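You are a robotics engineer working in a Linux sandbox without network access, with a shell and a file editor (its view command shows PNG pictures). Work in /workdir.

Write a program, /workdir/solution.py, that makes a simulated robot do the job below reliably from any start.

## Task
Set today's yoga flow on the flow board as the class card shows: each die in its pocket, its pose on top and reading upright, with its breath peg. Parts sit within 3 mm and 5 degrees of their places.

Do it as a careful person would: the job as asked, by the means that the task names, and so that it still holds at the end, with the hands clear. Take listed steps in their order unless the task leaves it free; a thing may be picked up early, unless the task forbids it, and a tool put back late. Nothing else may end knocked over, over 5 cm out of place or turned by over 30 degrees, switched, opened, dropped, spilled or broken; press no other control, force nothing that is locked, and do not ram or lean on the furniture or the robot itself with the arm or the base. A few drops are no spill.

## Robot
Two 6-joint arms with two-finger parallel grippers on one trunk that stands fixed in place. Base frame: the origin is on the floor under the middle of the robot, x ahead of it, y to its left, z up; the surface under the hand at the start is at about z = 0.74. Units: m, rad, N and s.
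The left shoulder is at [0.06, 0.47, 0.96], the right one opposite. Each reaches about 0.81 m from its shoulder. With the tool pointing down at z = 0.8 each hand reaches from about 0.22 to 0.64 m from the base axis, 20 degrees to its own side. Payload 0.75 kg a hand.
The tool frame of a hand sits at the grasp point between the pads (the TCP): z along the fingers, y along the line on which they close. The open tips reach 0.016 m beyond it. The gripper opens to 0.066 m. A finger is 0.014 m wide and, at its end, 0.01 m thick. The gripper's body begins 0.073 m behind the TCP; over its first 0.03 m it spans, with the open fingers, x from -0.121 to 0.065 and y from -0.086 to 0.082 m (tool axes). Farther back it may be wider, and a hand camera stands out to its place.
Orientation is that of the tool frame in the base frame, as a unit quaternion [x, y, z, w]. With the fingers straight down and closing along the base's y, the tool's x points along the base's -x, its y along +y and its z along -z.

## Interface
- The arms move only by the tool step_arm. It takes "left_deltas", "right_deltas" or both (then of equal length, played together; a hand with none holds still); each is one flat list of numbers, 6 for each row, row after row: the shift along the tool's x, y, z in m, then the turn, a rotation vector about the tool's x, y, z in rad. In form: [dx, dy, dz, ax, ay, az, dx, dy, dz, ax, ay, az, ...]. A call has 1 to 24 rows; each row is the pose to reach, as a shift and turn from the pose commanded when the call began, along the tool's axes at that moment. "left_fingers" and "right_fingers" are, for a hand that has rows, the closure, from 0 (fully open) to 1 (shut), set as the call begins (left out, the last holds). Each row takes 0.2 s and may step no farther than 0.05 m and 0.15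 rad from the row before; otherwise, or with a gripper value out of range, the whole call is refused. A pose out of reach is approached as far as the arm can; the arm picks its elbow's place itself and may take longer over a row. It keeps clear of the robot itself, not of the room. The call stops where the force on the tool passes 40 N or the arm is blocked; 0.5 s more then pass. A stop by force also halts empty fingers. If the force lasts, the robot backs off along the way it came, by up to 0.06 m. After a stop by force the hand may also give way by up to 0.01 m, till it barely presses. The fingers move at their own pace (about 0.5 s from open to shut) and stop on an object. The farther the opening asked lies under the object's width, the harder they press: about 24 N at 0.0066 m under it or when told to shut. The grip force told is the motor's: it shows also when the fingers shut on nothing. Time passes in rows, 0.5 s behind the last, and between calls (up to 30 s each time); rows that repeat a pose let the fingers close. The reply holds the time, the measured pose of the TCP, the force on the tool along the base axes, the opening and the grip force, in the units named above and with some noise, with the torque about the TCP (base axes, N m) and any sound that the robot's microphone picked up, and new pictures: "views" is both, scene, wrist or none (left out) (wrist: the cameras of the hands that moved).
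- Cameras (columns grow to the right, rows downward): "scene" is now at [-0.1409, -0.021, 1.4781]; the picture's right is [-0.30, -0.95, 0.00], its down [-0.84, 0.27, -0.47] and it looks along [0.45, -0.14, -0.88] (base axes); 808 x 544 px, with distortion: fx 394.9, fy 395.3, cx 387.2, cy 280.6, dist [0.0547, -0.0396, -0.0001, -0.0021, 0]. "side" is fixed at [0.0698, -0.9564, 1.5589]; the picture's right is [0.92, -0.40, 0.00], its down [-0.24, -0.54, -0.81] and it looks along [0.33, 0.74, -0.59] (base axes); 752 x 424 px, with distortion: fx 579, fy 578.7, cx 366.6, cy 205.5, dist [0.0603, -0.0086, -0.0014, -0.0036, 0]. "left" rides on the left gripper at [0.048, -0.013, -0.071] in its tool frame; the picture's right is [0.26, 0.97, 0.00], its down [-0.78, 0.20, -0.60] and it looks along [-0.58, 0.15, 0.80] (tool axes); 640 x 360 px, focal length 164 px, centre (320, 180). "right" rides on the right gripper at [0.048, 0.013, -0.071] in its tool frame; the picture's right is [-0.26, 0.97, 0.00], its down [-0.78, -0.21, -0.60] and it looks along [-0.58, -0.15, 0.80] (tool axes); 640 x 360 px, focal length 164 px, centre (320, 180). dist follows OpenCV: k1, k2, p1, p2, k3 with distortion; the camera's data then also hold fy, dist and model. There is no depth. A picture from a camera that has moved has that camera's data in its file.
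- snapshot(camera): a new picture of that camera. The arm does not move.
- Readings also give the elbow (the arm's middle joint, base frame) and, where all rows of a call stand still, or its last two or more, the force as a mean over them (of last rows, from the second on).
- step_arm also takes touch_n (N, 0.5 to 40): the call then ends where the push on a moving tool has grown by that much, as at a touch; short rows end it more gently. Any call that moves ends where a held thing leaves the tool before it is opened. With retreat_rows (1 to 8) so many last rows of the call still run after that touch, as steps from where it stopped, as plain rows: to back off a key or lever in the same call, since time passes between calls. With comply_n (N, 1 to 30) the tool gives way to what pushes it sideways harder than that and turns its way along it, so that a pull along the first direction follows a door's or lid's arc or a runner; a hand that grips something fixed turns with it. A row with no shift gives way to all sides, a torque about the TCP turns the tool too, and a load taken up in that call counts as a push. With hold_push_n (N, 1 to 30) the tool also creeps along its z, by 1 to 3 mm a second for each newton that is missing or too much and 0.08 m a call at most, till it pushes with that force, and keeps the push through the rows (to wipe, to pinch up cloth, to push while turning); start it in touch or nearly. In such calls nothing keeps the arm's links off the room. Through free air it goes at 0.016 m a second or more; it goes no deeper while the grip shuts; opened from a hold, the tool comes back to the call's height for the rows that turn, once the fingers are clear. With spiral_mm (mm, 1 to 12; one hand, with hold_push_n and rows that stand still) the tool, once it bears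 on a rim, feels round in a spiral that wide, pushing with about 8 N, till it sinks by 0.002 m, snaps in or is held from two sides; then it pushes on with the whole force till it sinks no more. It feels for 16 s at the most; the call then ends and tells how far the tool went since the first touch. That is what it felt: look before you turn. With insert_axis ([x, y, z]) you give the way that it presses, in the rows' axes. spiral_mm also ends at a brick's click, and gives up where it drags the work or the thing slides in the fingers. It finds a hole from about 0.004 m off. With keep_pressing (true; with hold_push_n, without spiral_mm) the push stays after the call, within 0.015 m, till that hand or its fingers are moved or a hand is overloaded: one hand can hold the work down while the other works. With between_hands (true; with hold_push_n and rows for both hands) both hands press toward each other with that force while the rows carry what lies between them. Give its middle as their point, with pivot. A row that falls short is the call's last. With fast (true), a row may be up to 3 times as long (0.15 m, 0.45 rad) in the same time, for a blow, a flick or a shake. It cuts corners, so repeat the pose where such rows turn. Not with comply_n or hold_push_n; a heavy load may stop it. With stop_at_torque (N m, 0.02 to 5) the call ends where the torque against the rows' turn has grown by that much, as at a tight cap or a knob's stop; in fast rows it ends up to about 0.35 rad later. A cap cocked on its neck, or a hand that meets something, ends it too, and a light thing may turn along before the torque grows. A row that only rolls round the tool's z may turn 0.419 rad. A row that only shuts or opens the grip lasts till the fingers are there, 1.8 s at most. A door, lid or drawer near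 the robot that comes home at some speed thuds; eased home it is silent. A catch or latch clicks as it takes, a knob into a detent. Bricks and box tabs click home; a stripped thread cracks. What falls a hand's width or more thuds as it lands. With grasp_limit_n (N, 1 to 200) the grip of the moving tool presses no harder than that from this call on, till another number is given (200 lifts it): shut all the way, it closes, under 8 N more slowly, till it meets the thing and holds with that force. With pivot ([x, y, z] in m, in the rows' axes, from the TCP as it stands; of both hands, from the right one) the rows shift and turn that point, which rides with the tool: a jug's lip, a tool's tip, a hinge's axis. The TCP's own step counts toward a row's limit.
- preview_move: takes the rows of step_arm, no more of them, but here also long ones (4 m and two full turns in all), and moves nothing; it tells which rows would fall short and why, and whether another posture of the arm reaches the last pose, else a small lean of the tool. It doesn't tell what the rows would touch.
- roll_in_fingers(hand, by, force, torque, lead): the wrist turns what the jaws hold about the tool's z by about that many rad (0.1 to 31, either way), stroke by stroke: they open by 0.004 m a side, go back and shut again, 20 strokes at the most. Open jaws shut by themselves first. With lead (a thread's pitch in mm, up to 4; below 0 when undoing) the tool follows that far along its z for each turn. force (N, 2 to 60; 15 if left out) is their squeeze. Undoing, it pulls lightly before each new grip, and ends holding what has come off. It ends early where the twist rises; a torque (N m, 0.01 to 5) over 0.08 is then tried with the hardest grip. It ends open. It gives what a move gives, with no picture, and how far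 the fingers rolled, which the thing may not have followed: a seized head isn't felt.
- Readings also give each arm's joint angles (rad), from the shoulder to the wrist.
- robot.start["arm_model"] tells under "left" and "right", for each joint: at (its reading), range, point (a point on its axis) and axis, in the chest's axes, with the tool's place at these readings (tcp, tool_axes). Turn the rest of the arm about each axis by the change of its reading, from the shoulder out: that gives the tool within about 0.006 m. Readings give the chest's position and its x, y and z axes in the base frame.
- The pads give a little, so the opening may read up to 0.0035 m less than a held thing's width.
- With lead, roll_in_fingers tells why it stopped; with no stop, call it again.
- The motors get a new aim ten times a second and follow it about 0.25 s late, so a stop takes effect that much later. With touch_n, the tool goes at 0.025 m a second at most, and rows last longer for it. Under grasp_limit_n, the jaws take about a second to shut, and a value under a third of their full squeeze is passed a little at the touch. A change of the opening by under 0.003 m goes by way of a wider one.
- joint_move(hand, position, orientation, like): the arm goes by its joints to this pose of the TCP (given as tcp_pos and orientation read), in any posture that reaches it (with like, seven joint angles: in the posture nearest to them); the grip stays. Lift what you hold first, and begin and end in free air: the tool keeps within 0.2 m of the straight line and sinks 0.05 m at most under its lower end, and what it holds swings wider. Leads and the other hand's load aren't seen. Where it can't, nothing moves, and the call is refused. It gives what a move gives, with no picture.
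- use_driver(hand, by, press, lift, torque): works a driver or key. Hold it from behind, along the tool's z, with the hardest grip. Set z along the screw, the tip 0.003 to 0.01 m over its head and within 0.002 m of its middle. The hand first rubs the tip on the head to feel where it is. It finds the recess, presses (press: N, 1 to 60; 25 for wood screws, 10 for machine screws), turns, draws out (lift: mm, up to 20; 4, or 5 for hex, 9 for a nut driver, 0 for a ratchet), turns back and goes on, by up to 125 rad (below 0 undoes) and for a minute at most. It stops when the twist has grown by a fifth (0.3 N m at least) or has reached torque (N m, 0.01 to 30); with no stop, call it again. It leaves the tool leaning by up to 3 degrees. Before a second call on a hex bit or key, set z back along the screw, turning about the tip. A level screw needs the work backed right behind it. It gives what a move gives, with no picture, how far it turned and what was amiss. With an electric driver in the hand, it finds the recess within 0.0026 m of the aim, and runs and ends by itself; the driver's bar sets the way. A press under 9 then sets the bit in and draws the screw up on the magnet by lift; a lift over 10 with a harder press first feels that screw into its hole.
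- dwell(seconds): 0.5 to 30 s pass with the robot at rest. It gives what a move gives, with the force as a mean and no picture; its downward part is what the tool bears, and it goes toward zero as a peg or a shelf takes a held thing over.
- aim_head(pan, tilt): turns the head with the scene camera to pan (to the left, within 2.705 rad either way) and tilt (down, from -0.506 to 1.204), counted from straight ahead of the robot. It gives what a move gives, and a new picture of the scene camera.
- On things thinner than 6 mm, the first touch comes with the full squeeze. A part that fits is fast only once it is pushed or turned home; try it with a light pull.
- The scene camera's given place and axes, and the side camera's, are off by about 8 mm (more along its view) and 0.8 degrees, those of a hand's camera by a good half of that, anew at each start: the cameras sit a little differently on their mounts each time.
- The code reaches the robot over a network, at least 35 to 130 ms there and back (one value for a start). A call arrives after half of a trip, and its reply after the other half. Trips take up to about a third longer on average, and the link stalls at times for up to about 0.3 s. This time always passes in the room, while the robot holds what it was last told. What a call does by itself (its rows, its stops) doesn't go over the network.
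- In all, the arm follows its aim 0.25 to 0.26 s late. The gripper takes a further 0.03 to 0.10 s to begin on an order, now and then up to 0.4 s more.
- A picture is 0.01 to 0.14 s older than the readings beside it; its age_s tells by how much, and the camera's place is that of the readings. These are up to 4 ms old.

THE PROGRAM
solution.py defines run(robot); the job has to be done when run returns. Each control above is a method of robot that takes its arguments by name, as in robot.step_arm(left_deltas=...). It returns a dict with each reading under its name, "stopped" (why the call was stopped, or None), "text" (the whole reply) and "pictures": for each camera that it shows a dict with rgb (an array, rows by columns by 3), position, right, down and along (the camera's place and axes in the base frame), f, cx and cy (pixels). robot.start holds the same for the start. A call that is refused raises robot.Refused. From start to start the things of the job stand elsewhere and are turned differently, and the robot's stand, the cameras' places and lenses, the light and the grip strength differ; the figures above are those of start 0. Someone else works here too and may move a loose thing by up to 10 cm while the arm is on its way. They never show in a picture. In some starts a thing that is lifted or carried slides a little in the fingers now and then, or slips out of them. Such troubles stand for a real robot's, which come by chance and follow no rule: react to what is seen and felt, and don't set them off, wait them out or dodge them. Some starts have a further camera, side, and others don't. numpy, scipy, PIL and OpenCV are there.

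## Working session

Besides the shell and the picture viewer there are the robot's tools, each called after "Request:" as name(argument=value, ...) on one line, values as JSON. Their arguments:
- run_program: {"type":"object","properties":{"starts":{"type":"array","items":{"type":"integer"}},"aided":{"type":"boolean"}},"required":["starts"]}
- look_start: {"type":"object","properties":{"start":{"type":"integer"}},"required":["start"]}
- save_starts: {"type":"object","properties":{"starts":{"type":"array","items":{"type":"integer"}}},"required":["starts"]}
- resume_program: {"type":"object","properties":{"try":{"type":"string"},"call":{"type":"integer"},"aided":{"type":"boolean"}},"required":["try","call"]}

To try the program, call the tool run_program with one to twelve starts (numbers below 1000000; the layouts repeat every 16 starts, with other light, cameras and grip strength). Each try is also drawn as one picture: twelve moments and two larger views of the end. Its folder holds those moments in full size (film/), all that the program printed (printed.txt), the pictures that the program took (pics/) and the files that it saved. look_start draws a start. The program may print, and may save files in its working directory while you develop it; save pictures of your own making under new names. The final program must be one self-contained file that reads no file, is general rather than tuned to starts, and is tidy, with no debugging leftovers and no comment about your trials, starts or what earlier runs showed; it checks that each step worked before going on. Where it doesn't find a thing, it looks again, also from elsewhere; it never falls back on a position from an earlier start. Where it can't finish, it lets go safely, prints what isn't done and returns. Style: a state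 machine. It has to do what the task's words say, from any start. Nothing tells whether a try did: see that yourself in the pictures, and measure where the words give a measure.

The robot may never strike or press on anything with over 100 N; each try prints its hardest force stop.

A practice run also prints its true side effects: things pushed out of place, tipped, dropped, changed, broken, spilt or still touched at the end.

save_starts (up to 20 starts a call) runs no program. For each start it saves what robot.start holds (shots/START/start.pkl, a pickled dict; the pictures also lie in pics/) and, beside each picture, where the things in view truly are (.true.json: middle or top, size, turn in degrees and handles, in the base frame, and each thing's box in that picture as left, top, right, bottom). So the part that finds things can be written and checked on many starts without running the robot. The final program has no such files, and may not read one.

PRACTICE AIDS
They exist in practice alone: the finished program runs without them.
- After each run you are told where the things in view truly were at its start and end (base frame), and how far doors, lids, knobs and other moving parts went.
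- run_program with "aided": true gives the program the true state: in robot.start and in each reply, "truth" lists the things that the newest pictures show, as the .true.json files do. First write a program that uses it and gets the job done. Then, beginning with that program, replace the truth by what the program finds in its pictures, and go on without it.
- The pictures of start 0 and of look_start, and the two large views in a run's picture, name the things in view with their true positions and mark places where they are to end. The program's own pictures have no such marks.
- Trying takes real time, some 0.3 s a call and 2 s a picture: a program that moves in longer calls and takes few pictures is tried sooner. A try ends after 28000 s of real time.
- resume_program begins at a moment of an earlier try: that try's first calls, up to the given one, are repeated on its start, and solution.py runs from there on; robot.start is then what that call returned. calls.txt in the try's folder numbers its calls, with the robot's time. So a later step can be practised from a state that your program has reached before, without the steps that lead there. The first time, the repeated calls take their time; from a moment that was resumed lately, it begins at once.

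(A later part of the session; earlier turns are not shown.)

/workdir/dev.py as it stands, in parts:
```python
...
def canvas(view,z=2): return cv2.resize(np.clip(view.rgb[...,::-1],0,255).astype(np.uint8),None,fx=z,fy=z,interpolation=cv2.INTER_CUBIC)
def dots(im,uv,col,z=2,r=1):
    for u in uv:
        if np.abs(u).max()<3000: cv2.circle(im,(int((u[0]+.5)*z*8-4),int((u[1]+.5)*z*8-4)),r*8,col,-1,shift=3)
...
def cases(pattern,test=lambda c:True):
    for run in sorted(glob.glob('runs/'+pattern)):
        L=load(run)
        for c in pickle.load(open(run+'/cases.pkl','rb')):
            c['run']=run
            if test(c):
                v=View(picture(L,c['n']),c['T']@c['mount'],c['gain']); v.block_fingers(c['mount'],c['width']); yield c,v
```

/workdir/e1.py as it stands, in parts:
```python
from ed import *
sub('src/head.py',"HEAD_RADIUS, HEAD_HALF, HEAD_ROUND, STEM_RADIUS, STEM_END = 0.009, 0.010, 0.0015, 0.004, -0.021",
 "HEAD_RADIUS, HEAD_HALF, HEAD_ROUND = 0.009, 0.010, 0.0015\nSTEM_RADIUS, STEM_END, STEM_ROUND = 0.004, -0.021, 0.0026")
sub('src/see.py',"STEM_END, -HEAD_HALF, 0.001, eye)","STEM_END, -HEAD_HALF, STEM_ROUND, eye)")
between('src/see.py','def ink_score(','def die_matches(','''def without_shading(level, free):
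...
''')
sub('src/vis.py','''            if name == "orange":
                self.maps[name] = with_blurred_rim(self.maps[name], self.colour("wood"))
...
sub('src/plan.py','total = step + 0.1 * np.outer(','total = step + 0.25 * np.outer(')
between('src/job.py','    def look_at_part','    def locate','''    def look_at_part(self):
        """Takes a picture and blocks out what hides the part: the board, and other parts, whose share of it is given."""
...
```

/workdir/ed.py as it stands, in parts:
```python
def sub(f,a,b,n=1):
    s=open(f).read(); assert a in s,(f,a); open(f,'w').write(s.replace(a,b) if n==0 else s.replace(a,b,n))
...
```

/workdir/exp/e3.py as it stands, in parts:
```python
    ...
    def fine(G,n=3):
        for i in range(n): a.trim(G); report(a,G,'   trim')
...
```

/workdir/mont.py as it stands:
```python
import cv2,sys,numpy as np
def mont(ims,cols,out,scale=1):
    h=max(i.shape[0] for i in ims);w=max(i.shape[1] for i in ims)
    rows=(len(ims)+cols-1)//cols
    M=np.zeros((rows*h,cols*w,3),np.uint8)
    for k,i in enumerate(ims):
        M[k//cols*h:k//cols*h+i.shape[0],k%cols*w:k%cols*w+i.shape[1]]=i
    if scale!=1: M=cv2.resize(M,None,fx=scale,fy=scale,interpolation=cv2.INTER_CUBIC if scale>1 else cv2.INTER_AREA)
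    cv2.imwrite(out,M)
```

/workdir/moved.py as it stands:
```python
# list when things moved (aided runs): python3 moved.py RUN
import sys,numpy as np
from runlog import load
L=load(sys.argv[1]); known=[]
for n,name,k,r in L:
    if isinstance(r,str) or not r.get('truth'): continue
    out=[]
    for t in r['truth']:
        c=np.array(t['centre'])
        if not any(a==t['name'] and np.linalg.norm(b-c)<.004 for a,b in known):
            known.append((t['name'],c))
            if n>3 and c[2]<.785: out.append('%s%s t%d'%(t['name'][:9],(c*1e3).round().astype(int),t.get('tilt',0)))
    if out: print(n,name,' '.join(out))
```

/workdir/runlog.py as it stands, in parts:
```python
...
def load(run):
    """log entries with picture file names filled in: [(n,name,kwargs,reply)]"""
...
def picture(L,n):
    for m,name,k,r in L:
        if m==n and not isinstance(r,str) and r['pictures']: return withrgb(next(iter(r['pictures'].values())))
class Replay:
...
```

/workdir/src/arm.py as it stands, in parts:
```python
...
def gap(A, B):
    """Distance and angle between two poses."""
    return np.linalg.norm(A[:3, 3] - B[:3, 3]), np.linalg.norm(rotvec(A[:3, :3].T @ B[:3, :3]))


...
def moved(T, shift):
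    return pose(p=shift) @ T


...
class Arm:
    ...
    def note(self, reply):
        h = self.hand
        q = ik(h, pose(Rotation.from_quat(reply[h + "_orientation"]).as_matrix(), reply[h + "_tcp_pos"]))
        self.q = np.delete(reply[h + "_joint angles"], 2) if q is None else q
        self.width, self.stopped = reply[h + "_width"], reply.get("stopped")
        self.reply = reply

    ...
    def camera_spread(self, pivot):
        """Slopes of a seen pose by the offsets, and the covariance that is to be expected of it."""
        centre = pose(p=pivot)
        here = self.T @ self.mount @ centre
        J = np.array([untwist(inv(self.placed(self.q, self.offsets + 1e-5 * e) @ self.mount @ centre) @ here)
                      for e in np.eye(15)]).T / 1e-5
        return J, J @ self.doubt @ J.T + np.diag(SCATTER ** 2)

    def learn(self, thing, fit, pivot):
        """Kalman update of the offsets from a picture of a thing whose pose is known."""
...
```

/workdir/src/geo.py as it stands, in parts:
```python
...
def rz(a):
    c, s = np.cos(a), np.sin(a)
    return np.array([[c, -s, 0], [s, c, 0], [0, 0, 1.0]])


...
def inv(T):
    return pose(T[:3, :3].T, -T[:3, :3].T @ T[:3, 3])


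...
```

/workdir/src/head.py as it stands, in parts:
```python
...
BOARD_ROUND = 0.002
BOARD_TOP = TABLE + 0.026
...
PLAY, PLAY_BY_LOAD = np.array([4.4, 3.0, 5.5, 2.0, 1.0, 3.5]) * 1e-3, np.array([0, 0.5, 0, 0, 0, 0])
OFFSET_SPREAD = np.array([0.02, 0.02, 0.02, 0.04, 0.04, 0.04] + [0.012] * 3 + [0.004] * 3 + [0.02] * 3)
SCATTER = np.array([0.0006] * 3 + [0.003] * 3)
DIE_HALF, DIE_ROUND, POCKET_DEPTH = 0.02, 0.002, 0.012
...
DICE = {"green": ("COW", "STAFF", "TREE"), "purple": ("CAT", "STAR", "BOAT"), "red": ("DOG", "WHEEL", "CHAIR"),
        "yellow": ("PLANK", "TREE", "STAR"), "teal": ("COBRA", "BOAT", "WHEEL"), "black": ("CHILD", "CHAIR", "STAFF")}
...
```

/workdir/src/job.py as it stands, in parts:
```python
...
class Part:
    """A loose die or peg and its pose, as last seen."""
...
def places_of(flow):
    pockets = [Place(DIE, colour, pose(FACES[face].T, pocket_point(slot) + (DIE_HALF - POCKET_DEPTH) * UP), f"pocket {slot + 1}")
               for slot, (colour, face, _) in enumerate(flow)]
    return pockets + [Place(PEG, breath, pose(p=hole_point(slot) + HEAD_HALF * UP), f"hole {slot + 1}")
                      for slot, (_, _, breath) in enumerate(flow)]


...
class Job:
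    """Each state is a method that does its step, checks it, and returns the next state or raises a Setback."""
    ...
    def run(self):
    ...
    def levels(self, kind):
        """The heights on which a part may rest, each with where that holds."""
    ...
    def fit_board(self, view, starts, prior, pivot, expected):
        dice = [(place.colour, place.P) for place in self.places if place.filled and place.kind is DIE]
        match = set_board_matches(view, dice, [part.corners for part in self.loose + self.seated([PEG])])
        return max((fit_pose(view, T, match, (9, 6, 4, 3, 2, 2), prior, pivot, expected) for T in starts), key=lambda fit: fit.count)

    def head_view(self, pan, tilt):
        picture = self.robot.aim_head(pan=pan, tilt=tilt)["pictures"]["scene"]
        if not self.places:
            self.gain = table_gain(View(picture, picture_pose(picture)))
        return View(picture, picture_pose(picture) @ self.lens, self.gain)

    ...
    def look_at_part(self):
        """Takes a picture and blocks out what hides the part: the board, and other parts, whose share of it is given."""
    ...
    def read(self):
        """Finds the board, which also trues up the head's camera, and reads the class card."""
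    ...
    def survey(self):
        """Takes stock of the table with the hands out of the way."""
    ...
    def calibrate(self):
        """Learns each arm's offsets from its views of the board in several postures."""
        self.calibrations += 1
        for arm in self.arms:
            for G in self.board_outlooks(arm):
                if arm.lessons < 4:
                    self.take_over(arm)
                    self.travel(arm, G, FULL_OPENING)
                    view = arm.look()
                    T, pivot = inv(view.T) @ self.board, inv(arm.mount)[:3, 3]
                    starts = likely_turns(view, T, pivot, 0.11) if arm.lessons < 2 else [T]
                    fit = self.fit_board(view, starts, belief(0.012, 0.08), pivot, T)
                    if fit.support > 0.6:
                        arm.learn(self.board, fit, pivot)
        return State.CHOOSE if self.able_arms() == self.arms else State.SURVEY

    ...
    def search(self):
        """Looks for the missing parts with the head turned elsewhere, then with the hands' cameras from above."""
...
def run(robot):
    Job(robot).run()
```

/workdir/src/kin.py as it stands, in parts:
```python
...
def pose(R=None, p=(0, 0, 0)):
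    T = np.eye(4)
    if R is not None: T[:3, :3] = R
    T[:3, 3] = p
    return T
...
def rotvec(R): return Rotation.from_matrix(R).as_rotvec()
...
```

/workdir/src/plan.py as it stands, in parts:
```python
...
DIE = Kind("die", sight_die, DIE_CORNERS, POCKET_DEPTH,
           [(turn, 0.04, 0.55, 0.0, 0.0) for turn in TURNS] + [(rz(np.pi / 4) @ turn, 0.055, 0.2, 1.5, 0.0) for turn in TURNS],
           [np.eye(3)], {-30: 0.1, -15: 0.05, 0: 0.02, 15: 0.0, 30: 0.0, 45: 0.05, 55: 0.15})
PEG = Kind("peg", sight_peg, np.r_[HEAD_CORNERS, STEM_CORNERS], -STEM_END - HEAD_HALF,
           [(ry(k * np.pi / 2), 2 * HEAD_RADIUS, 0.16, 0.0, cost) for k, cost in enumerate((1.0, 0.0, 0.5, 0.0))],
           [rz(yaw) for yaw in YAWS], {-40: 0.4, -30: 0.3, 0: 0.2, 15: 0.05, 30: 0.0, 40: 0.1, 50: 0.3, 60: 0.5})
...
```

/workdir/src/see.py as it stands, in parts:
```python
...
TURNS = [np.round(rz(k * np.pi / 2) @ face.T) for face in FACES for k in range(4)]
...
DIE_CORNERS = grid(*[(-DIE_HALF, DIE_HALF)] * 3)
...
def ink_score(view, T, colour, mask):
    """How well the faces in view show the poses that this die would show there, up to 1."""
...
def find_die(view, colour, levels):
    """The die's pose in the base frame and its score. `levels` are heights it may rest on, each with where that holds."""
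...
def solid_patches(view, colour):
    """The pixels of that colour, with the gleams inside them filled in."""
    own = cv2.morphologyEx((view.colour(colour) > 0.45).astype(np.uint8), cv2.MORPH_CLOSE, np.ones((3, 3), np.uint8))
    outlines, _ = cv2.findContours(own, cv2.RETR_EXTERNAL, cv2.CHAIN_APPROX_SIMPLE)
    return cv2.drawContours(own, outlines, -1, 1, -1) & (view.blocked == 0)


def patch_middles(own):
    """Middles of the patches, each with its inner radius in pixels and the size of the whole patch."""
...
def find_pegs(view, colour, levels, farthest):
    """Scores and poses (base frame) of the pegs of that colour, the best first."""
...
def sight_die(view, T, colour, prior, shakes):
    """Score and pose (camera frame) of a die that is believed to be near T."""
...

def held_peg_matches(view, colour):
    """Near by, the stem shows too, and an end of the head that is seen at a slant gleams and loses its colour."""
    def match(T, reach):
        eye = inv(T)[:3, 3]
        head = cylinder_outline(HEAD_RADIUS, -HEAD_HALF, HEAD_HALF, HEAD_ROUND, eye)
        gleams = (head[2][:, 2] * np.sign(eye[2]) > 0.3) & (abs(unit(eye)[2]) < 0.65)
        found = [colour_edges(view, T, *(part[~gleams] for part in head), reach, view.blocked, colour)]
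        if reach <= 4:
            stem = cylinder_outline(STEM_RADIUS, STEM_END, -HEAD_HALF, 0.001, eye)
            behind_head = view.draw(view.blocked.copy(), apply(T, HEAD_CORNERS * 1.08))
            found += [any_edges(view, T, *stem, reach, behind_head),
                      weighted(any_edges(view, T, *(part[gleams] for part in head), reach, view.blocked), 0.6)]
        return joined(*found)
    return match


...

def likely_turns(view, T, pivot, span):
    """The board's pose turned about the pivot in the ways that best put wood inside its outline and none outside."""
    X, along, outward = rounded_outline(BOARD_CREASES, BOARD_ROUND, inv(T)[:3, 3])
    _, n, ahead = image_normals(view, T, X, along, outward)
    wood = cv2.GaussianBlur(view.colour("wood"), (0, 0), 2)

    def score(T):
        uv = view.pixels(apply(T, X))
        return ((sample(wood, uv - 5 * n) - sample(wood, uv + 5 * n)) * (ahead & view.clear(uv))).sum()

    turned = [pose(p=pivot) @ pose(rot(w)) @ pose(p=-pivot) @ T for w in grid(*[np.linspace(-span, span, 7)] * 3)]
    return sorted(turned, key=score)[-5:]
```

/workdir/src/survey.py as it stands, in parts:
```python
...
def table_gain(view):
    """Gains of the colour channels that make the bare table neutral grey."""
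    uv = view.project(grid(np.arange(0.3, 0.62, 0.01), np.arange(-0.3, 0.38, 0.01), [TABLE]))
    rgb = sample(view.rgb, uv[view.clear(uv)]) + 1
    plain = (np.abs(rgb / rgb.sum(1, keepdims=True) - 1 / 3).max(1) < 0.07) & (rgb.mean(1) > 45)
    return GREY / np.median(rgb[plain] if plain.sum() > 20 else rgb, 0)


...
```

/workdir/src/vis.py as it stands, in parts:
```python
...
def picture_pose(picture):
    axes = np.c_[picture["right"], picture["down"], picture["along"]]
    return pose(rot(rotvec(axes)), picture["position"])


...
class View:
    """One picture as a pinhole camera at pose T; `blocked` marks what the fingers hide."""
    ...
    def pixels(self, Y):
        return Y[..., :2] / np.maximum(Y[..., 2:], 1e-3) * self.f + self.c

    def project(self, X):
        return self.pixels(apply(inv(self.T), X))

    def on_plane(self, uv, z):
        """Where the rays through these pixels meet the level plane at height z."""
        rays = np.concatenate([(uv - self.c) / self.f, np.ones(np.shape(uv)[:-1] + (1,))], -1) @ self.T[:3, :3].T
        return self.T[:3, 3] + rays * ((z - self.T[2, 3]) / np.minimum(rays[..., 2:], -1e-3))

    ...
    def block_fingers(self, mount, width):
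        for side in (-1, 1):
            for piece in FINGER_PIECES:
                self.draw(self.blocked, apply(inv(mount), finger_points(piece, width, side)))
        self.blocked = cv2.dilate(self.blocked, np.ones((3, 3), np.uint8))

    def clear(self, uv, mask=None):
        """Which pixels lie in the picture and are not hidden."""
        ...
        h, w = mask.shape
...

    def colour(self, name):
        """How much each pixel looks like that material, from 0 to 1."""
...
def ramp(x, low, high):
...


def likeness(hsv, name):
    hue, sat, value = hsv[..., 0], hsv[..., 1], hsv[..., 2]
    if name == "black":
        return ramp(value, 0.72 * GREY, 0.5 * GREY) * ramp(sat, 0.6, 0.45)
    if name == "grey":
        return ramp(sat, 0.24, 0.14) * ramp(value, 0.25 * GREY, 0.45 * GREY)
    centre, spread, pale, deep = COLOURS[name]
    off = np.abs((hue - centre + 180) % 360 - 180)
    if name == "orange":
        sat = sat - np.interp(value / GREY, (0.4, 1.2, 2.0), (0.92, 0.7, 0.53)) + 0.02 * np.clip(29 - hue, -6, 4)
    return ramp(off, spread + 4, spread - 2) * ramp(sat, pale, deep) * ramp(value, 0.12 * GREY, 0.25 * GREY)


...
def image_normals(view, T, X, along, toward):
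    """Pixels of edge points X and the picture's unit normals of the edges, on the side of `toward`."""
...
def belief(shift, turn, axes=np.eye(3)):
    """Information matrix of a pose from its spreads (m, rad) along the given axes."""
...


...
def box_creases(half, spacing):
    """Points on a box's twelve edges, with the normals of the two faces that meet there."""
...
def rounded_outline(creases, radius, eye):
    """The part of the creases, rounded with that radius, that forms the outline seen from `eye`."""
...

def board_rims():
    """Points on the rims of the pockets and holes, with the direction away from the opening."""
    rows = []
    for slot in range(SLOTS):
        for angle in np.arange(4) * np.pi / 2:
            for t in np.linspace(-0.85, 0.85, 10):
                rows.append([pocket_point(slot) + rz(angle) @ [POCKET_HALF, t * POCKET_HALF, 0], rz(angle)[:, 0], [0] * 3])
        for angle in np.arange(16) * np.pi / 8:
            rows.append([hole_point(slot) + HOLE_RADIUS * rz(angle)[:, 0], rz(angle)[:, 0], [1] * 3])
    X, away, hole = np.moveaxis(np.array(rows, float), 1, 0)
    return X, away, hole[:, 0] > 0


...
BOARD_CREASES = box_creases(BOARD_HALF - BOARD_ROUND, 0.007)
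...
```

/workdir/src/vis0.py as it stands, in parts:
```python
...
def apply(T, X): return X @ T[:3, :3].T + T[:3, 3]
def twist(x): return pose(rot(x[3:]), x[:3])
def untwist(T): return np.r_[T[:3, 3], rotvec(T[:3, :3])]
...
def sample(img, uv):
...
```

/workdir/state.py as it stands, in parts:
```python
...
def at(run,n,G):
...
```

```bash
cd /workdir; python3 - <<'E'
from ed import *
s=open('src/see.py').read()
s=s[:s.index('def likely_turns')]+'''def likely_poses(view, T, pivot, spread):
    """Poses of the board near T that best put wood inside its outline and none outside, searched from coarse to fine."""
    X, along, outward = rounded_outline(BOARD_CREASES, BOARD_ROUND, inv(T)[:3, 3])
    _, n, ahead = image_normals(view, T, X, along, outward)
    draws, best = np.random.default_rng(0).multivariate_normal(np.zeros(6), spread, 3000), np.zeros(6)
    for scale, blur in ((1.4, 6), (0.5, 3), (0.2, 2)):
        wood = cv2.GaussianBlur(view.colour("wood"), (0, 0), blur)
        shakes = np.resize(best, draws.shape) + scale * draws
        uv = view.pixels((apply(T, X) - pivot) @ Rotation.from_rotvec(-shakes[:, 3:]).as_matrix() + pivot + shakes[:, None, :3])
        scores = ((sample(wood, uv - 2 * blur * n) - sample(wood, uv + 2 * blur * n)) * (ahead & view.clear(uv))).sum(1)
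        best = shakes[np.argsort(-scores)[:20]]
    return [pose(p=pivot) @ twist(x) @ pose(p=-pivot) @ T for x in best[:5]]
'''
open('src/see.py','w').write(s)
sub('src/job.py','''                    starts = likely_turns(view, T, pivot, 0.11) if arm.lessons < 2 else [T]
                    fit = self.fit_board(view, starts, belief(0.012, 0.08), pivot, T)
''','''                    starts = likely_poses(view, T, pivot, arm.camera_spread(pivot)[1])
                    fit = self.fit_board(view, starts, belief(0.03, 0.08), pivot, T)
''')
sub('src/head.py','[0.012] * 3 + [0.004] * 3','[0.025, 0.016, 0.01] + [0.004] * 3')
E
cat > t62.py <<'E'
from dev import *
from multiprocessing import Pool
from runlog import Replay
import re
def one(run):
    cv2.setNumThreads(1)
    R=Replay(run); L=R.L; out=[]; rng=np.random.default_rng(1)
    j=Job(R); j.arms[0].swing=j.arms[1].swing=lambda G:None
    R.i=3; j.read(); j.park=lambda a:None; j.survey(); B=j.board.copy()
    cal=int(re.search(r'calibrate #(\d+)',open(run+'/trace.txt').read())[1])
    for extra in (0,0.02):
      j.board=moved(B,extra*rz(rng.random()*6.3)[:,0]); s=''
      for arm in j.arms:
        arm.offsets,arm.doubt=np.zeros(15),np.diag(OFFSET_SPREAD**2); s+=' |'
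        for i,(n,name,k,r) in enumerate(L):
            if n<=cal and name=='snapshot' and k['camera']==arm.hand:
                arm.note(L[i-1][3]); v=View(picture(L,n),arm.T@arm.mount,arm.gain); v.block_fingers(arm.mount,arm.width)
                T,pivot=inv(v.T)@j.board,inv(arm.mount)[:3,3]
                fit=j.fit_board(v,likely_poses(v,T,pivot,arm.camera_spread(pivot)[1]),belief(.03,.08),pivot,T)
                e=untwist(inv(arm.T)@j.board@inv(fit.T)@inv(arm.mount))
                s+=' %2.0f/%.0f'%(fit.support*100,np.linalg.norm(e[:3])*1e3)
                if fit.support>.6: arm.learn(j.board,fit,pivot)
      out.append(s)
    return run[5:]+'   '.join(out)
runs=[r for r in sorted(glob.glob('runs/01[345]_*')) if os.path.exists(r+'/trace.txt') and r not in('runs/014_start28','runs/014_start33','runs/014_start36')]
with Pool(4) as p: print('\n'.join(p.map(one,runs)))
E
nproc; time python3 t62.py
```

```text
2
013_start28 | 88/30 89/5 84/2 88/3 | 90/32 87/3 86/2 90/10    | 88/48 87/5 85/3 88/3 | 90/51 86/3 86/2 90/10
013_start29 | 82/27 90/3 85/1 82/3 | 89/24 84/5 88/2 95/10    | 82/37 90/3 85/2 82/2 | 91/35 84/7 88/2 96/10
013_start33 | 82/18 87/2 85/1 87/1 | 89/15 83/6 88/1 80/0    | 82/4 87/2 85/0 87/1 | 89/5 84/4 88/1 81/1
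013_start36 | 80/7 91/2 84/1 91/0 | 86/11 88/5 88/3 83/5    | 80/26 91/2 84/1 91/0 | 86/30 88/5 88/3 84/4
014_start29 | 83/28 87/2 85/0 81/1 | 90/24 83/6 88/2 86/5    | 82/37 87/2 85/1 82/1 | 90/34 83/7 88/3 86/5
014_start34 | 82/21 90/4 86/1 91/1 | 82/22 88/2 83/1 88/1    | 82/35 90/5 86/2 90/1 | 82/32 88/2 84/1 88/1
014_start37 | 77/22 93/1 80/1 83/2 | 80/22 79/4 83/1 87/0    | 77/41 93/1 81/2 83/2 | 80/41 78/5 83/1 88/0
015_start35 | 82/14 91/4 83/2 90/2 | 91/12 85/4 83/2 89/1    | 82/34 91/4 83/1 89/2 | 91/29 85/5 82/2 89/1
015_start38 | 82/28 90/4 91/2 87/1 | 93/24 85/1 90/1 81/1    | 82/45 89/4 91/2 88/1 | 93/43 85/2 90/1 83/1
015_start39 | 82/24 88/3 86/4 91/2 | 94/12 89/2 87/1 90/0    | 82/29 89/3 86/4 92/2 | 94/22 89/2 89/1 90/1
015_start41 | 92/39 95/2 86/1 82/1 99/1 95/0 100/2 93/1 | 90/35 87/4 89/1 83/2    | 92/58 95/2 86/1 82/1 99/1 96/0 100/2 93/1 | 90/54 87/5 89/1 84/2
015_start42 | 82/4 86/2 82/1 89/1 | 89/4 87/1 84/2 89/1    | 82/22 86/2 82/2 88/0 | 88/21 86/2 85/2 89/1
015_start43 | 81/14 90/2 83/1 89/1 | 86/21 92/5 90/3 88/1    | 81/13 91/2 82/1 89/1 | 85/6 92/5 88/2 85/1
015_start46 | 86/8 91/3 85/2 86/2 | 82/13 82/0 82/1 87/1    | 86/13 90/3 85/2 86/2 | 83/21 83/1 82/1 87/1
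015_start47 | 86/35 93/2 86/1 87/1 91/2 69/4 | 92/35 77/2 88/1 80/1    | 86/54 94/2 85/1 86/1 92/2 70/4 | 92/53 77/1 89/2 81/1
real	2m22.043s
user	4m27.639s
sys	0m6.213s
```

```bash
cd /workdir; for s in 42 47 43; do echo == $s; grep -E "DROP|!!|^choose|^search" runs/015_start$s/trace.txt | grep -v "!! approach.*where it was" | grep -v "!! insert.*sit in" | grep -v "on purpose" | sed 's/->APPROACH ===========//; s/ t=[0-9]*//' | cut -c1-100 | tail -n 36; done
```

```text
== 42
choose #312  hole 4 blue at [ 468.6  234.   760.8]
    DROP 320 blue peg at [ 546.2   65.8  843.1]
choose #328  pocket 5 teal at [627.3 -27.1 786.3]
choose #349 ->SEARCH =========== pocket 5 teal at [597.9  -3.5 774.8]
search #374 ->CHOOSE 
choose #374  hole 5 blue at [ 466.8 -233.9  760.8]
choose #394 ->SEARCH =========== hole 5 blue at [ 541.2    0.1  775.6]
search #419 ->CHOOSE 
choose #419  pocket 4 yellow at [ 393.6  301.8  759.2]
  !! locate #424 the yellow die is not where it was
choose #429  pocket 6 black at [435.6 -10.1 759.9]
choose #464 ->SEARCH =========== pocket 6 black at [592.  -72.2 775.7]
search #489 ->CHOOSE 
choose #489  hole 2 orange at [ 505.3  136.   749.1]
choose #514 ->SEARCH =========== hole 2 orange at [ 557.2  202.6  776.5]
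search #539 ->CHOOSE 
choose #539  hole 1 blue at [ 550.8   89.2  774. ]
choose #578 ->SEARCH =========== hole 1 blue at [ 562.7  269.2  775.8]
search #603 ->CHOOSE 
choose #603  hole 4 blue at [ 453.1   56.   760.4]
choose #628 ->SEARCH =========== hole 4 blue at [ 547.3   67.2  775.8]
search #653 ->CHOOSE 
choose #653  hole 6 orange at [ 418.8  106.6  760.9]
choose #682 ->SEARCH =========== hole 6 orange at [537.  -68.1 774. ]
search #707 ->CHOOSE 
choose #707  hole 3 orange at [ 346.8  158.2  761. ]
choose #747 ->SEARCH =========== hole 3 orange at [ 551.9  133.7  775.1]
search #772 ->CHOOSE 
choose #772  pocket 4 yellow at [ 393.4  300.4  759. ]
choose #807 ->SEARCH =========== pocket 4 yellow at [ 603.2   62.8  774.3]
search #832 ->CHOOSE 
choose #832 ->SEARCH =========== pocket 4 yellow at [ 603.2   62.8  774.3]
search #860 ->CHOOSE 
choose #860 ->SEARCH =========== pocket 4 yellow at [ 603.2   62.8  774.3]
search #888 ->CHOOSE 
choose #888 ->FINISH =========== pocket 4 yellow at [ 603.2   62.8  774.3]
== 47
choose #274  hole 3 orange at [ 597.7  187.7  774.9]
  !! approach #279 no way to grip the orange peg
choose #285  hole 2 orange at [ 463.   133.8  761.1]
choose #321  pocket 2 purple at [ 654.7  231.6  775.2]
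  !! locate #324 the purple die is not where it was
choose #330  hole 1 blue at [ 492.8  190.8  760.8]
    DROP 338 blue peg at [ 562.6  260.2  820.2]
choose #345  pocket 6 black at [ 553.7 -180.2  759.9]
choose #411  pocket 5 teal at [ 373.2  293.   759.8]
choose #448  pocket 4 yellow at [ 500.3  324.3  759.9]
choose #468  hole 5 blue at [ 378.9 -135.1  760.7]
choose #489  hole 4 blue at [350.7 -81.3 760.7]
choose #510  pocket 2 purple at [ 654.7  231.6  775.2]
  !! locate #513 the purple die is not where it was
choose #519  hole 1 blue at [ 486.3  261.3  761.2]
  !! locate #522 the blue peg is not where it was
choose #527  hole 3 orange at [ 597.6  187.1  774.7]
  !! approach #530 no way to grip the orange peg
choose #535  hole 3 orange at [ 594.3  186.4  775.3]
choose #575  pocket 2 purple at [ 655.9  231.9  776.8]
  !! locate #578 the purple die is not where it was
choose #584  hole 1 blue at [ 486.3  261.3  761.2]
  !! approach #595 the blue peg does not keep its place
choose #600  hole 1 blue at [ 485.1  261.   760.9]
  !! locate #603 the blue peg is not where it was
choose #608  pocket 2 purple at [ 656.3  232.8  775.7]
  !! locate #611 the purple die is not where it was
choose #617  hole 1 blue at [ 485.1  261.   760.9]
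  !! locate #620 the blue peg is not where it was
choose #625  pocket 2 purple at [ 656.3  232.8  775.7]
  !! locate #628 the purple die is not where it was
choose #634  hole 1 blue at [ 485.1  261.   760.9]
  !! locate #637 the blue peg is not where it was
choose #642  pocket 2 purple at [ 656.3  232.8  775.7]
  !! locate #645 the purple die is not where it was
choose #651 ->FINISH =========== pocket 2 purple at [ 656.3  232.8  775.7]
== 43
choose #347  pocket 6 black at [ 352.    70.1  760. ]
choose #386  hole 1 blue at [ 495.5  394.5  760.7]
  !! sight_held #399 the blue peg does not sit in the fingers as it should
choose #407  hole 2 orange at [ 434.3  276.6  760.8]
choose #427  hole 4 blue at [ 464.1  135.3  748.9]
  !! sight_held #445 the blue peg does not sit in the fingers as it should
choose #451  hole 3 orange at [ 456.8  177.8  748.5]
choose #485  pocket 3 red at [ 482.6  471.5  760. ]
choose #530  hole 1 blue at [ 444.5  360.7  760.8]
  !! sight_held #545 the blue peg does not sit in the fingers as it should
choose #555  hole 4 blue at [ 514.    96.2  786.7]
choose #562  hole 1 blue at [ 514.    96.2  786.7]
  !! locate #565 the blue peg is not where it was
choose #571  hole 1 blue at [ 441.7  286.5  760.8]
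  !! sight_held #592 the blue peg does not sit in the fingers as it should
choose #602  hole 1 blue at [ 514.    96.2  786.7]
  !! sight_held #618 the blue peg does not sit in the fingers as it should
choose #626  hole 4 blue at [ 469.1  406.5  760.7]
  !! sight_held #640 the blue peg does not sit in the fingers as it should
choose #649  pocket 5 teal at [ 574.5   26.1  773.8]
choose #656  hole 4 blue at [ 444.7  215.5  760.7]
  !! sight_held #674 the blue peg does not sit in the fingers as it should
  !! recover #677 the left arm stopped: stopped in row 7 (left hand): the held thing left the tool; 
choose #683  pocket 5 teal at [ 574.5   26.1  773.7]
choose #690  hole 4 blue at [ 436.5  108.3  760.5]
  !! locate #693 the blue peg is not where it was
choose #699  pocket 5 teal at [ 574.3   26.2  773.5]
choose #706  hole 1 blue at [ 428.6   57.9  760.7]
  !! sight_held #720 the blue peg does not sit in the fingers as it should
choose #730  hole 4 blue at [ 449.5  111.1  749. ]
choose #765  pocket 5 teal at [ 574.4   26.2  773.7]
choose #772  hole 1 blue at [ 456.9  341.3  760.9]
  !! sight_held #786 the blue peg does not sit in the fingers as it should
choose #796  pocket 5 teal at [ 574.5   26.3  773.6]
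choose #803  pocket 5 teal at [ 573.1   26.2  774.4]
choose #810 ->FINISH =========== pocket 5 teal at [ 572.8   26.1  774.3]
```

```bash
cd /workdir; sed -n '/^choose #649/,/^choose #656/p' runs/015_start43/trace.txt | cut -c1-170; python3 - <<'E'
from dev import *
def crop(run,n,p,w=110):
    L=load(run); pic=picture(L,n); im=pic['rgb'][...,::-1]
    if im.shape[1]!=640:
        u=View(pic,picture_pose(pic)).project(np.array(p)).astype(int); im=cv2.resize(im[u[1]-34:u[1]+34,u[0]-60:u[0]+60],(640,360),interpolation=cv2.INTER_CUBIC)
    im=im.copy(); cv2.putText(im,run[-2:]+' %d'%n,(5,20),0,.7,(0,255,255),2); return im
mont([crop('015_start42',807,(.6,.15,.77)),crop('015_start47',321,(.62,.22,.77)),crop('015_start47',324,0),crop('015_start47',578,0),crop('015_start47',279,0),crop('015_start47',603,0),crop('015_start43',649,(.58,.03,.77)),crop('015_start43',565,0),crop('015_start42',424,0)],3,'v/a.png',.8)
E
```

```text
choose #649 t=1410 ->APPROACH =========== pocket 5 teal at [ 574.5   26.1  773.8]
    locate #652 [-0.7  0.1  0.3] [-1.7  0.  -1.3]
    board #652 0.61/357 loc [-4.   0.8  0.7] off [ 0.1 -0.4 -0.6] [-0.1 -0.2  0. ] F [-3.6, 4.5, 1.0] s0.00
approach #652 t=1423 ->SURVEY L(-3,45)@[ 569   26  785] hold 3
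survey #656 t=1433 ->CHOOSE tea blu blu board [ 570.2  128.7] -94.7 spots 9
choose #656 t=1433 ->APPROACH =========== hole 4 blue at [ 444.7  215.5  760.7]
```

View /workdir/v/a.png

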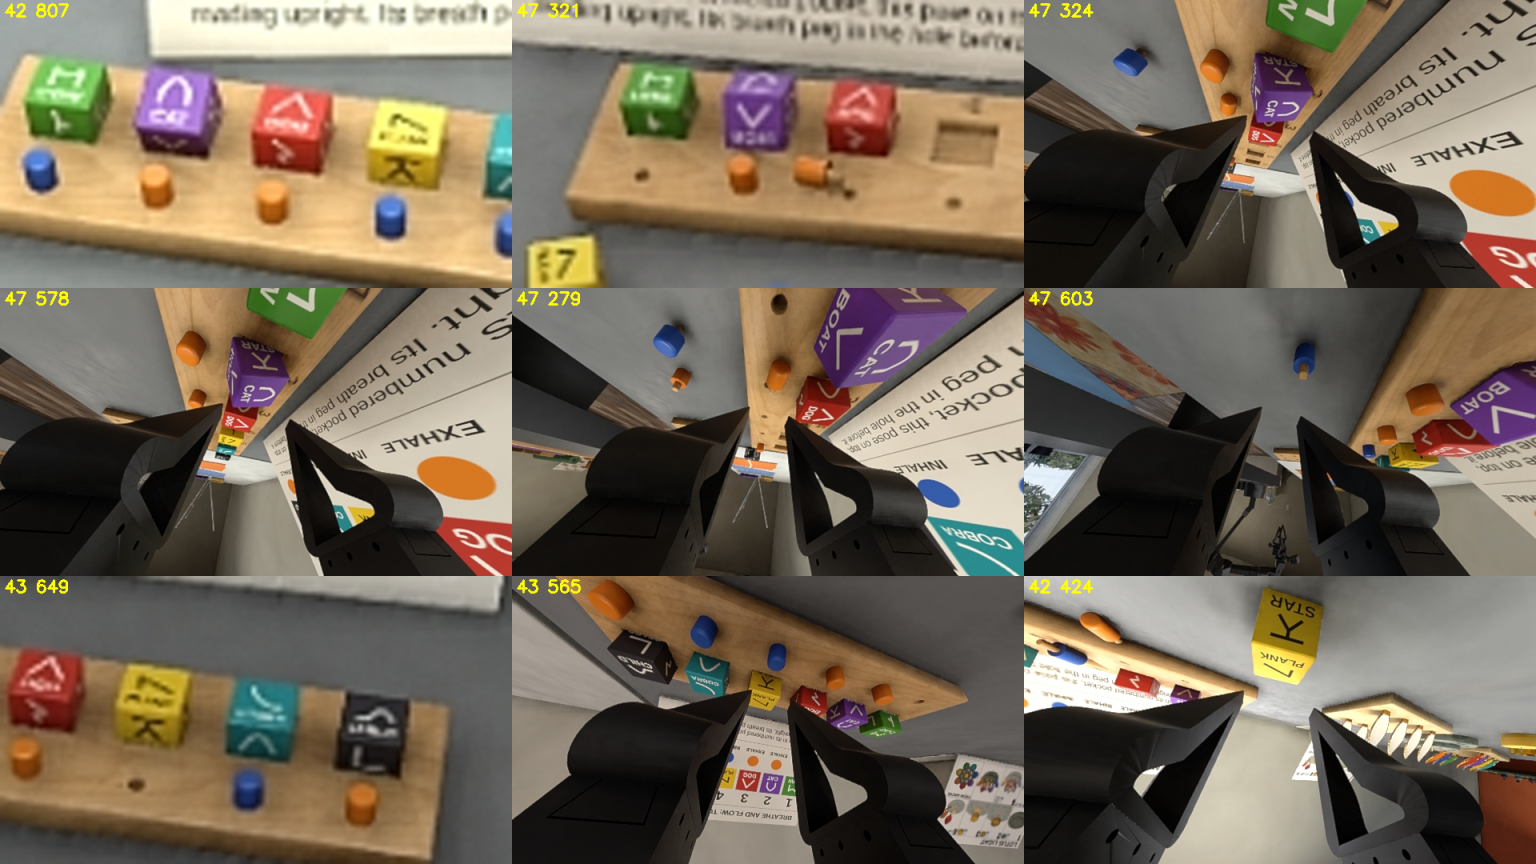

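```bash
cd /workdir; grep -o "^survey #[0-9]*\|board \[.*spots" runs/015_start43/trace.txt | paste - - | awk '{k=$4 $5 $6 $7 $8; if(k!=p)print; p=k}'; python3 moved.py 015_start43 | grep -i board | head -5; cat > t63.py <<'E'
from dev import *
import state
for c,v in cases('015_start42',lambda c:c['n']==424):
    j=state.at('015_start42',424,globals())
    s,T=sight_die(v,inv(v.T)@c['W'],c['colour'],belief(.006,.1),[]); print(s,(v.T@T)[:3,3]*1e3,c['W'][:3,3]*1e3)
    s,W=find_die(v,c['colour'],j.levels(DIE)); print(s,W[:3,3]*1e3)
E
python3 t63.py;  python3 moved.py 015_start42 | grep -i yellow | head
```

```text
survey #4	board [ 569.1  128.4] -95.2 spots
survey #485	board [ 570.2  128.7] -94.7 spots
784 step_arm yellow po[452  99 760] t1
798 step_arm yellow po[599  60 781] t0
799 step_arm yellow po[599  61 774] t0Traceback (most recent call last):
  File "/workdir/t63.py", line 4, in <module>
    j=state.at('015_start42',424,globals())
  File "/workdir/state.py", line 17, in at
    d=plain(run,n); K={'die':G['DIE'],'peg':G['PEG']}
  File "/workdir/state.py", line 9, in plain
    with contextlib.redirect_stdout(io.StringIO()), contextlib.suppress(StopIteration,RuntimeError): j.run()
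                                                                                                     ~~~~~^^
  File "<string>", line 1483, in run
  File "<string>", line 1967, in g
  File "<string>", line 1830, in carry
  File "<string>", line 1550, in travel
  File "<string>", line 1093, in follow
  File "<string>", line 2051, in _send2
  File "<string>", line 1078, in send
  File "<string>", line 1950, in f
  File "/workdir/runlog.py", line 31, in f
    assert nm==name,(n,nm,name)
           ^^^^^^^^
AssertionError: (90, 'snapshot', 'step_arm')
```

```bash
cd /workdir; cat >> dev.py <<'E'
FLOW=[(c,0,b) for c,b in zip(DICE,'blue orange orange blue blue orange'.split())]
def light(c,v):
    """a Job with what the case knows"""
    j=Job.__new__(Job); K={'die':DIE,'peg':PEG}; j.board,j.holder=c['board'],c['holder']
    j.loose=[Part(K[k],col,W) for k,col,W in c['loose']]; j.places=places_of(FLOW)
    for p,f in zip(j.places,c['filled']): p.filled=f
    j.part=min(j.loose,key=lambda p:gap(p.W,c['W'])[0]+(p.colour!=c['colour'])); j.part.W=c['W']; j.place=[p for p in j.places if p.name==c['place']][0]
    class A:
        mount=c['mount']; T=c['T']; hand=c['hand']; width=c['width']
        def look(s): return v
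    j.arm=A(); j.H=c['H']; return j
_L={}
def truth(c,name=None):
    if c['run'] not in _L: _L[c['run']]=load(c['run'])
    T=[r.get('truth') for n,nm,k,r in _L[c['run']] if n==c['n'] and not isinstance(r,str)][0] or []
    return [t for t in T if name is None or t['name'].startswith(name)]
E
cat > t63.py <<'E'
from dev import *
for c,v in cases('015_start42',lambda c:c['n']==424):
    j=light(c,v); j.look_at_part()
    s,T=sight_die(v,inv(v.T)@c['W'],c['colour'],belief(.006,.1),[]); print(s,(v.T@T)[:3,3]*1e3,c['W'][:3,3]*1e3)
    s,W=find_die(v,c['colour'],j.levels(DIE)); print(s,W[:3,3]*1e3); print(truth(c,'yellow'))
E
python3 t63.py
```

```text
0.005032133272649062 [ 388.8  302.8  765.1] [ 393.6  301.8  759.2]
0.02053620922918017 [ 364.   297.   760.3]
[{'name': 'yellow pose die', 'centre': [0.391, 0.295, 0.76], 'size': [0.04, 0.04, 0.04], 'yaw': -74.0, 'tilt': 0, 'foot_top_z': [0.74, 0.78]}]
```

```bash
cd /workdir; cat >> t63.py <<'E'
    im=canvas(v,3); dots(im,v.project(apply(c['W'],DIE_CORNERS)),(0,0,255),3,3); dots(im,v.pixels(apply(T,DIE_CORNERS)),(0,255,0),3,3)
    m=cv2.cvtColor(cv2.resize((v.colour('yellow')*255).astype(np.uint8),None,fx=3,fy=3),8)
    mont([im[:500,600:1300],m[:500,600:1300]],2,'v/a.png',1); print(v.gain if hasattr(v,'gain') else c['gain'], v.maps['hsv'][40,310],v.maps['hsv'][100,310], np.degrees(rotvec(c['W'][:3,:3])))
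E
python3 t63.py | tail -1; sed -n '/^choose #419/,/^choose #429/p' runs/015_start42/trace.txt
```

```text
[ 0.8  0.8  0.8] [  47.4    0.9  102. ] [  49.2    0.6  112.9] [  0.3  -0.1 -75.1]
choose #419 t=1065 ->APPROACH =========== pocket 4 yellow at [ 393.6  301.8  759.2]
  !! locate #424 the yellow die is not where it was
  !! approach #424 the yellow die is not where it was
recover #426 t=1089 ->SURVEY 
survey #429 t=1096 ->CHOOSE bla blu blu_ ora_ ora ora_ board [ 589.3   97.8] -94.7 spots 9
choose #429 t=1096 ->APPROACH =========== pocket 6 black at [435.6 -10.1 759.9]
```

View /workdir/v/a.png

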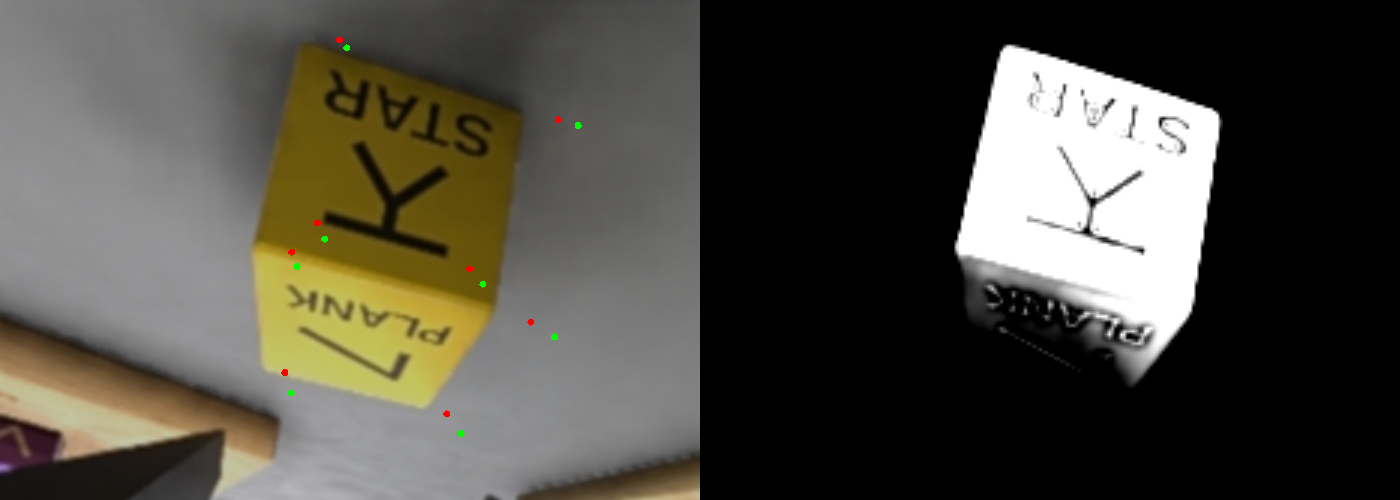

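```bash
cd /workdir; python3 - <<'E'
from ed import *
s=open('src/see.py').read()
s=s[:s.index('def likely_poses')].rstrip()+'\n'
open('src/see.py','w').write(s)
sub('src/vis.py','''def board_rims():''','''def likely_poses(view, material, creases, T, pivot, spread, count):
    """Poses of a box near T that put its material inside its outline and none outside, each searched from coarse to fine."""
    X, a, b = (part @ T[:3, :3].T for part in creases)
    random, best = np.random.default_rng(0), np.zeros((count, 6))
    size = np.ptp(view.pixels(X + T[:3, 3]), axis=0).min()
    for scale, blur in zip((1.3, 0.6, 0.3, 0.12), np.clip(size / 60, 0.2, 1) * np.array([6, 4, 2.5, 1.5])):
        shakes = best[:, None] + scale * random.multivariate_normal(np.zeros(6), spread, (count, 300))
        turns = Rotation.from_rotvec(-shakes.reshape(-1, 6)[:, 3:]).as_matrix().reshape(count, -1, 3, 3)
        Y = (X + T[:3, 3] - pivot) @ turns + pivot + shakes[:, :, None, :3]
        outline = (Y * (a @ turns)).sum(-1) * (Y * (b @ turns)).sum(-1) < 0
        step = (a + b) @ turns * Y[..., 2:] * 1.5 * blur / view.f[0]
        level = cv2.GaussianBlur(view.colour(material), (0, 0), blur)
        contrast = sample(level, view.pixels(Y - step)) - sample(level, view.pixels(Y + step))
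        scores = (contrast * outline * view.clear(view.pixels(Y))).sum(-1) / (outline.sum(-1) + 1)
        best = shakes[np.arange(count), scores.argmax(1)]
    return [pose(p=pivot) @ twist(x) @ pose(p=-pivot) @ T for x in best]


def board_rims():''')
sub('src/job.py','likely_poses(view, T, pivot, arm.camera_spread(pivot)[1])','likely_poses(view, "wood", BOARD_CREASES, T, pivot, arm.camera_spread(pivot)[1], 6)')
sub('t62.py','likely_poses(v,T,pivot,arm.camera_spread(pivot)[1])','likely_poses(v,"wood",BOARD_CREASES,T,pivot,arm.camera_spread(pivot)[1],6)')
sub('src/vis.py','''    return ramp(off, spread + 4''','''    if name == "yellow":
        sat = sat + 0.025 * np.clip(hue - 43, 0, 8)
    return ramp(off, spread + 4''')
sub('src/see.py','''def held_peg_matches''','''def search_die(view, colour, place):
    """Score and pose (base frame) of a die that lies near this place in any attitude."""
    T, found = inv(view.T) @ pose(p=place), []
    for start in likely_poses(view, colour, box_creases(np.full(3, DIE_HALF - 0.001), 0.008), T, T[:3, 3], inv_spread, 16):
        start = max((start @ pose(turn) for turn in TURNS), key=lambda T: ink_score(view, T, colour, view.blocked))
        score, start = sight_die(view, start, colour, belief(0.005, 0.2), [])
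        found.append((score, view.T @ start))
    return max(found, key=lambda die: die[0])


def held_peg_matches'''.replace('inv_spread','np.diag(np.repeat((0.006, 0.4), 3) ** 2)'))
E
cat > t64.py <<'E'
from dev import *
def tilt(W): return np.degrees(np.arccos(np.abs(W[2,:3]).max()))
for run,ns in (('015_start42',(424,)),('015_start47',(324,513,578,611,628))):
  for c,v in cases(run,lambda c:c['n'] in ns):
    j=light(c,v); j.look_at_part(); t0=time.time()
    s,W=search_die(v,c['colour'],c['W'][:3,3]); t=truth(c,c['colour'])[0]
    print(c['n'],'%.2f'%s,W[:3,3]*1e3,W[2,:3],'%.0f'%tilt(W),t['centre'],t['tilt'],'%.1fs'%(time.time()-t0))
for run,ns in (('015_start42',(328,394,807)),('015_start47',(321,510,651))):
  L=load(run); gain=None
  for n,nm,k,r in L:
    if nm=='aim_head' and gain is None: gain=table_gain(View(picture(L,n),picture_pose(r['pictures']['scene'])))
    if n in ns:
        v=View(picture(L,n),picture_pose(r['pictures']['scene']),gain); t=[t for t in r['truth'] if t['name'].startswith('purple')][0]
        for uv,rad,area in patch_middles(solid_patches(v,'purple')):
            p=v.on_plane(uv,.775)
            if np.linalg.norm(p-t['centre'])<.08:
                t0=time.time(); s,W=search_die(v,'purple',p); print(n,rad,area,'%.2f'%s,W[:3,3]*1e3,W[2,:3],'%.0f'%tilt(W),t['centre'],t['tilt'],'%.1fs'%(time.time()-t0))
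E
python3 t64.py
```

```text
424 0.86 [ 394.9  296.2  760.2] [ 0. -0.  1.] 1 [0.391, 0.295, 0.76] 0 2.1s
324 0.92 [ 644.5  226.7  780.4] [ 0.  -0.4  0.9] 22 [0.609, 0.224, 0.78] 22 2.0s
513 0.91 [ 644.5  226.7  780.2] [ 0.  -0.4  0.9] 22 [0.609, 0.224, 0.78] 22 2.0s
578 0.91 [ 644.4  226.7  780.1] [ 0.  -0.4  0.9] 22 [0.609, 0.224, 0.78] 22 1.8s
611 0.92 [ 644.9  228.2  779.7] [-0.  -0.4  0.9] 21 [0.609, 0.224, 0.78] 22 2.2s
628 0.92 [ 644.8  228.3  779.9] [-0.  -0.4  0.9] 21 [0.609, 0.224, 0.78] 22 1.9s
328 6.021378803253174 196 0.87 [ 644.9  210.   760.8] [-0.3  0.6  0.7] 44 [0.609, 0.196, 0.779] 20 1.4s
394 6.057080554962158 195 0.89 [ 644.7  209.9  761.1] [-0.2  0.7  0.7] 45 [0.609, 0.196, 0.779] 20 1.2s
807 6.267314720153808 198 0.89 [ 639.7  209.4  766.6] [-0.2 -0.7 -0.7] 45 [0.609, 0.196, 0.779] 20 1.2s
321 6.073033618927002 164 0.67 [ 664.4  237.1  762.9] [ 0.1  0.6 -0.8] 37 [0.609, 0.224, 0.78] 22 1.5s
510 6.0730822563171385 166 0.66 [ 655.7  235.6  770.9] [ 0.1 -0.6  0.8] 37 [0.609, 0.224, 0.78] 22 1.5s
651 6.073668766021728 170 0.65 [ 659.5  237.3  767.7] [ 0.1 -0.6  0.8] 37 [0.609, 0.224, 0.78] 22 1.5s
```

```bash
cd /workdir; cat > t65.py <<'E'
from dev import *
from multiprocessing import Pool
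def one(run):
  cv2.setNumThreads(1); out=[]
  for c,v in cases(run[5:],lambda c:c['why']=='locate' and c['kind']=='peg'):
    j=light(c,v); j.look_at_part()
    bt=truth(c,'flow board') or [t for n,nm,k,r in _L[run][:5] for t in r.get('truth') or [] if t['name']=='flow board']
    B=pose(rz(np.radians(bt[0]['yaw'])),bt[0]['centre']); B[2,3]=BOARD_TOP; M=c['board']@inv(B)
    ts=sorted(truth(c,c['colour']+' breath'),key=lambda t:np.linalg.norm(apply(M,np.array(t['centre']))-c['W'][:3,3]))
    f=sorted(find_pegs(v,c['colour'],j.levels(PEG),.3),key=lambda f:gap(f[1],c['W'])[0])
    t=ts[0] if ts else None; W=f[0][1] if f else None
    if t is None or W is None: out.append((run,c['n'],'none',t and (t['centre'],t['tilt']),W is None)); continue
    e=apply(W,np.array([0,0,-.0055]))-apply(M,np.array(t['centre'])); tl=np.degrees(np.arccos(W[2,2]))
    bad=abs(tl-t['tilt'])>15 or np.linalg.norm(e)>.011
    out.append((run,c['n'],'BAD' if bad else 'ok','%.2f'%f[0][0],'e',e*1e3,'tilt %.0f/%d'%(tl,t['tilt']),'gap %.0f'%(gap(W,c['W'])[0]*1e3)))
  return out
import dev; _L=dev._L
with Pool(2) as p: R=sum(p.map(one,sorted(glob.glob('runs/'+sys.argv[1]))),[])
print(len(R),sum(r[2]=='ok' for r in R),'lying ok',sum(r[2]=='ok' and not r[6].endswith('/0') for r in R),'min score',sorted(r[3] for r in R if r[2]=='ok')[:8])
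for r in R:
    if r[2]!='ok': print(r[0][5:],*r[1:])
E
time python3 t65.py '015_*'
```

```text
198 185 lying ok 72 min score ['0.74', '0.75', '0.76', '0.76', '0.78', '0.78', '0.79', '0.81']
015_start35 647 BAD 0.62 e [-0.  -0.5  0.3] tilt 90/144 gap 23
015_start35 656 BAD 0.59 e [ 0.2 -1.2  1. ] tilt 90/144 gap 23
015_start35 665 BAD 0.61 e [ 0.1 -0.9  0.6] tilt 90/144 gap 23
015_start35 674 BAD 0.62 e [ 0.2 -0.9  0.4] tilt 90/144 gap 23
015_start35 718 BAD 0.62 e [ 0.3  1.7  0.1] tilt 90/144 gap 16
015_start35 726 BAD 0.60 e [ 0.2 -0.9  0.8] tilt 90/144 gap 22
015_start35 735 BAD 0.61 e [ 0.4 -1.   0.3] tilt 90/144 gap 22
015_start35 744 BAD 0.62 e [ 0.5 -1.1  0.7] tilt 90/144 gap 22
015_start35 798 BAD 0.58 e [ 0.3  2.3  0.7] tilt 90/144 gap 15
015_start35 820 BAD 0.59 e [-0.6  2.3  1. ] tilt 90/144 gap 14
015_start38 514 BAD 0.76 e [-1.9 -0.2  0.6] tilt 0/180 gap 11
015_start47 589 BAD 0.64 e [-0.3 -0.2  0.2] tilt 0/180 gap 11
015_start47 593 BAD 0.62 e [-0.2 -0.2 -0.2] tilt 0/180 gap 11
real	0m35.833s
user	1m1.145s
sys	0m0.911s
```

```bash
cd /workdir; cat > t66.py <<'E'
from dev import *
ims=[]
for a in sys.argv[1:]:
  run,n=a.split(':')
  for c,v in cases(run,lambda c:c['n']==int(n)):
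    j=light(c,v); j.look_at_part()
    f=sorted(find_pegs(v,c['colour'],j.levels(PEG),.3),key=lambda f:gap(f[1],c['W'])[0]); W=f[0][1] if f else c['W']
    im=canvas(v,4); dots(im,v.project(apply(W,PEG.corners)),(0,255,0),4)
    u=np.maximum((v.project(W[:3,3])*4).astype(int),190); ims.append(im[u[1]-190:u[1]+190,u[0]-190:u[0]+190]); print(a,W[:3,3]*1e3,W[:3,2])
mont(ims,4,'v/a.png',1)
E
python3 t66.py 015_start35:647 015_start35:798 015_start38:514 015_start47:589
```

```text
015_start35:647 [ 363.6 -241.2  748.3] [ 1.   0.1  0. ]
015_start35:798 [ 357.8 -233.6  748.7] [-0.1  1.  -0. ]
015_start38:514 [ 400.1  333.1  761.1] [-0. -0.  1.]
015_start47:589 [ 498.2  265.4  760.7] [-0. -0.  1.]
```

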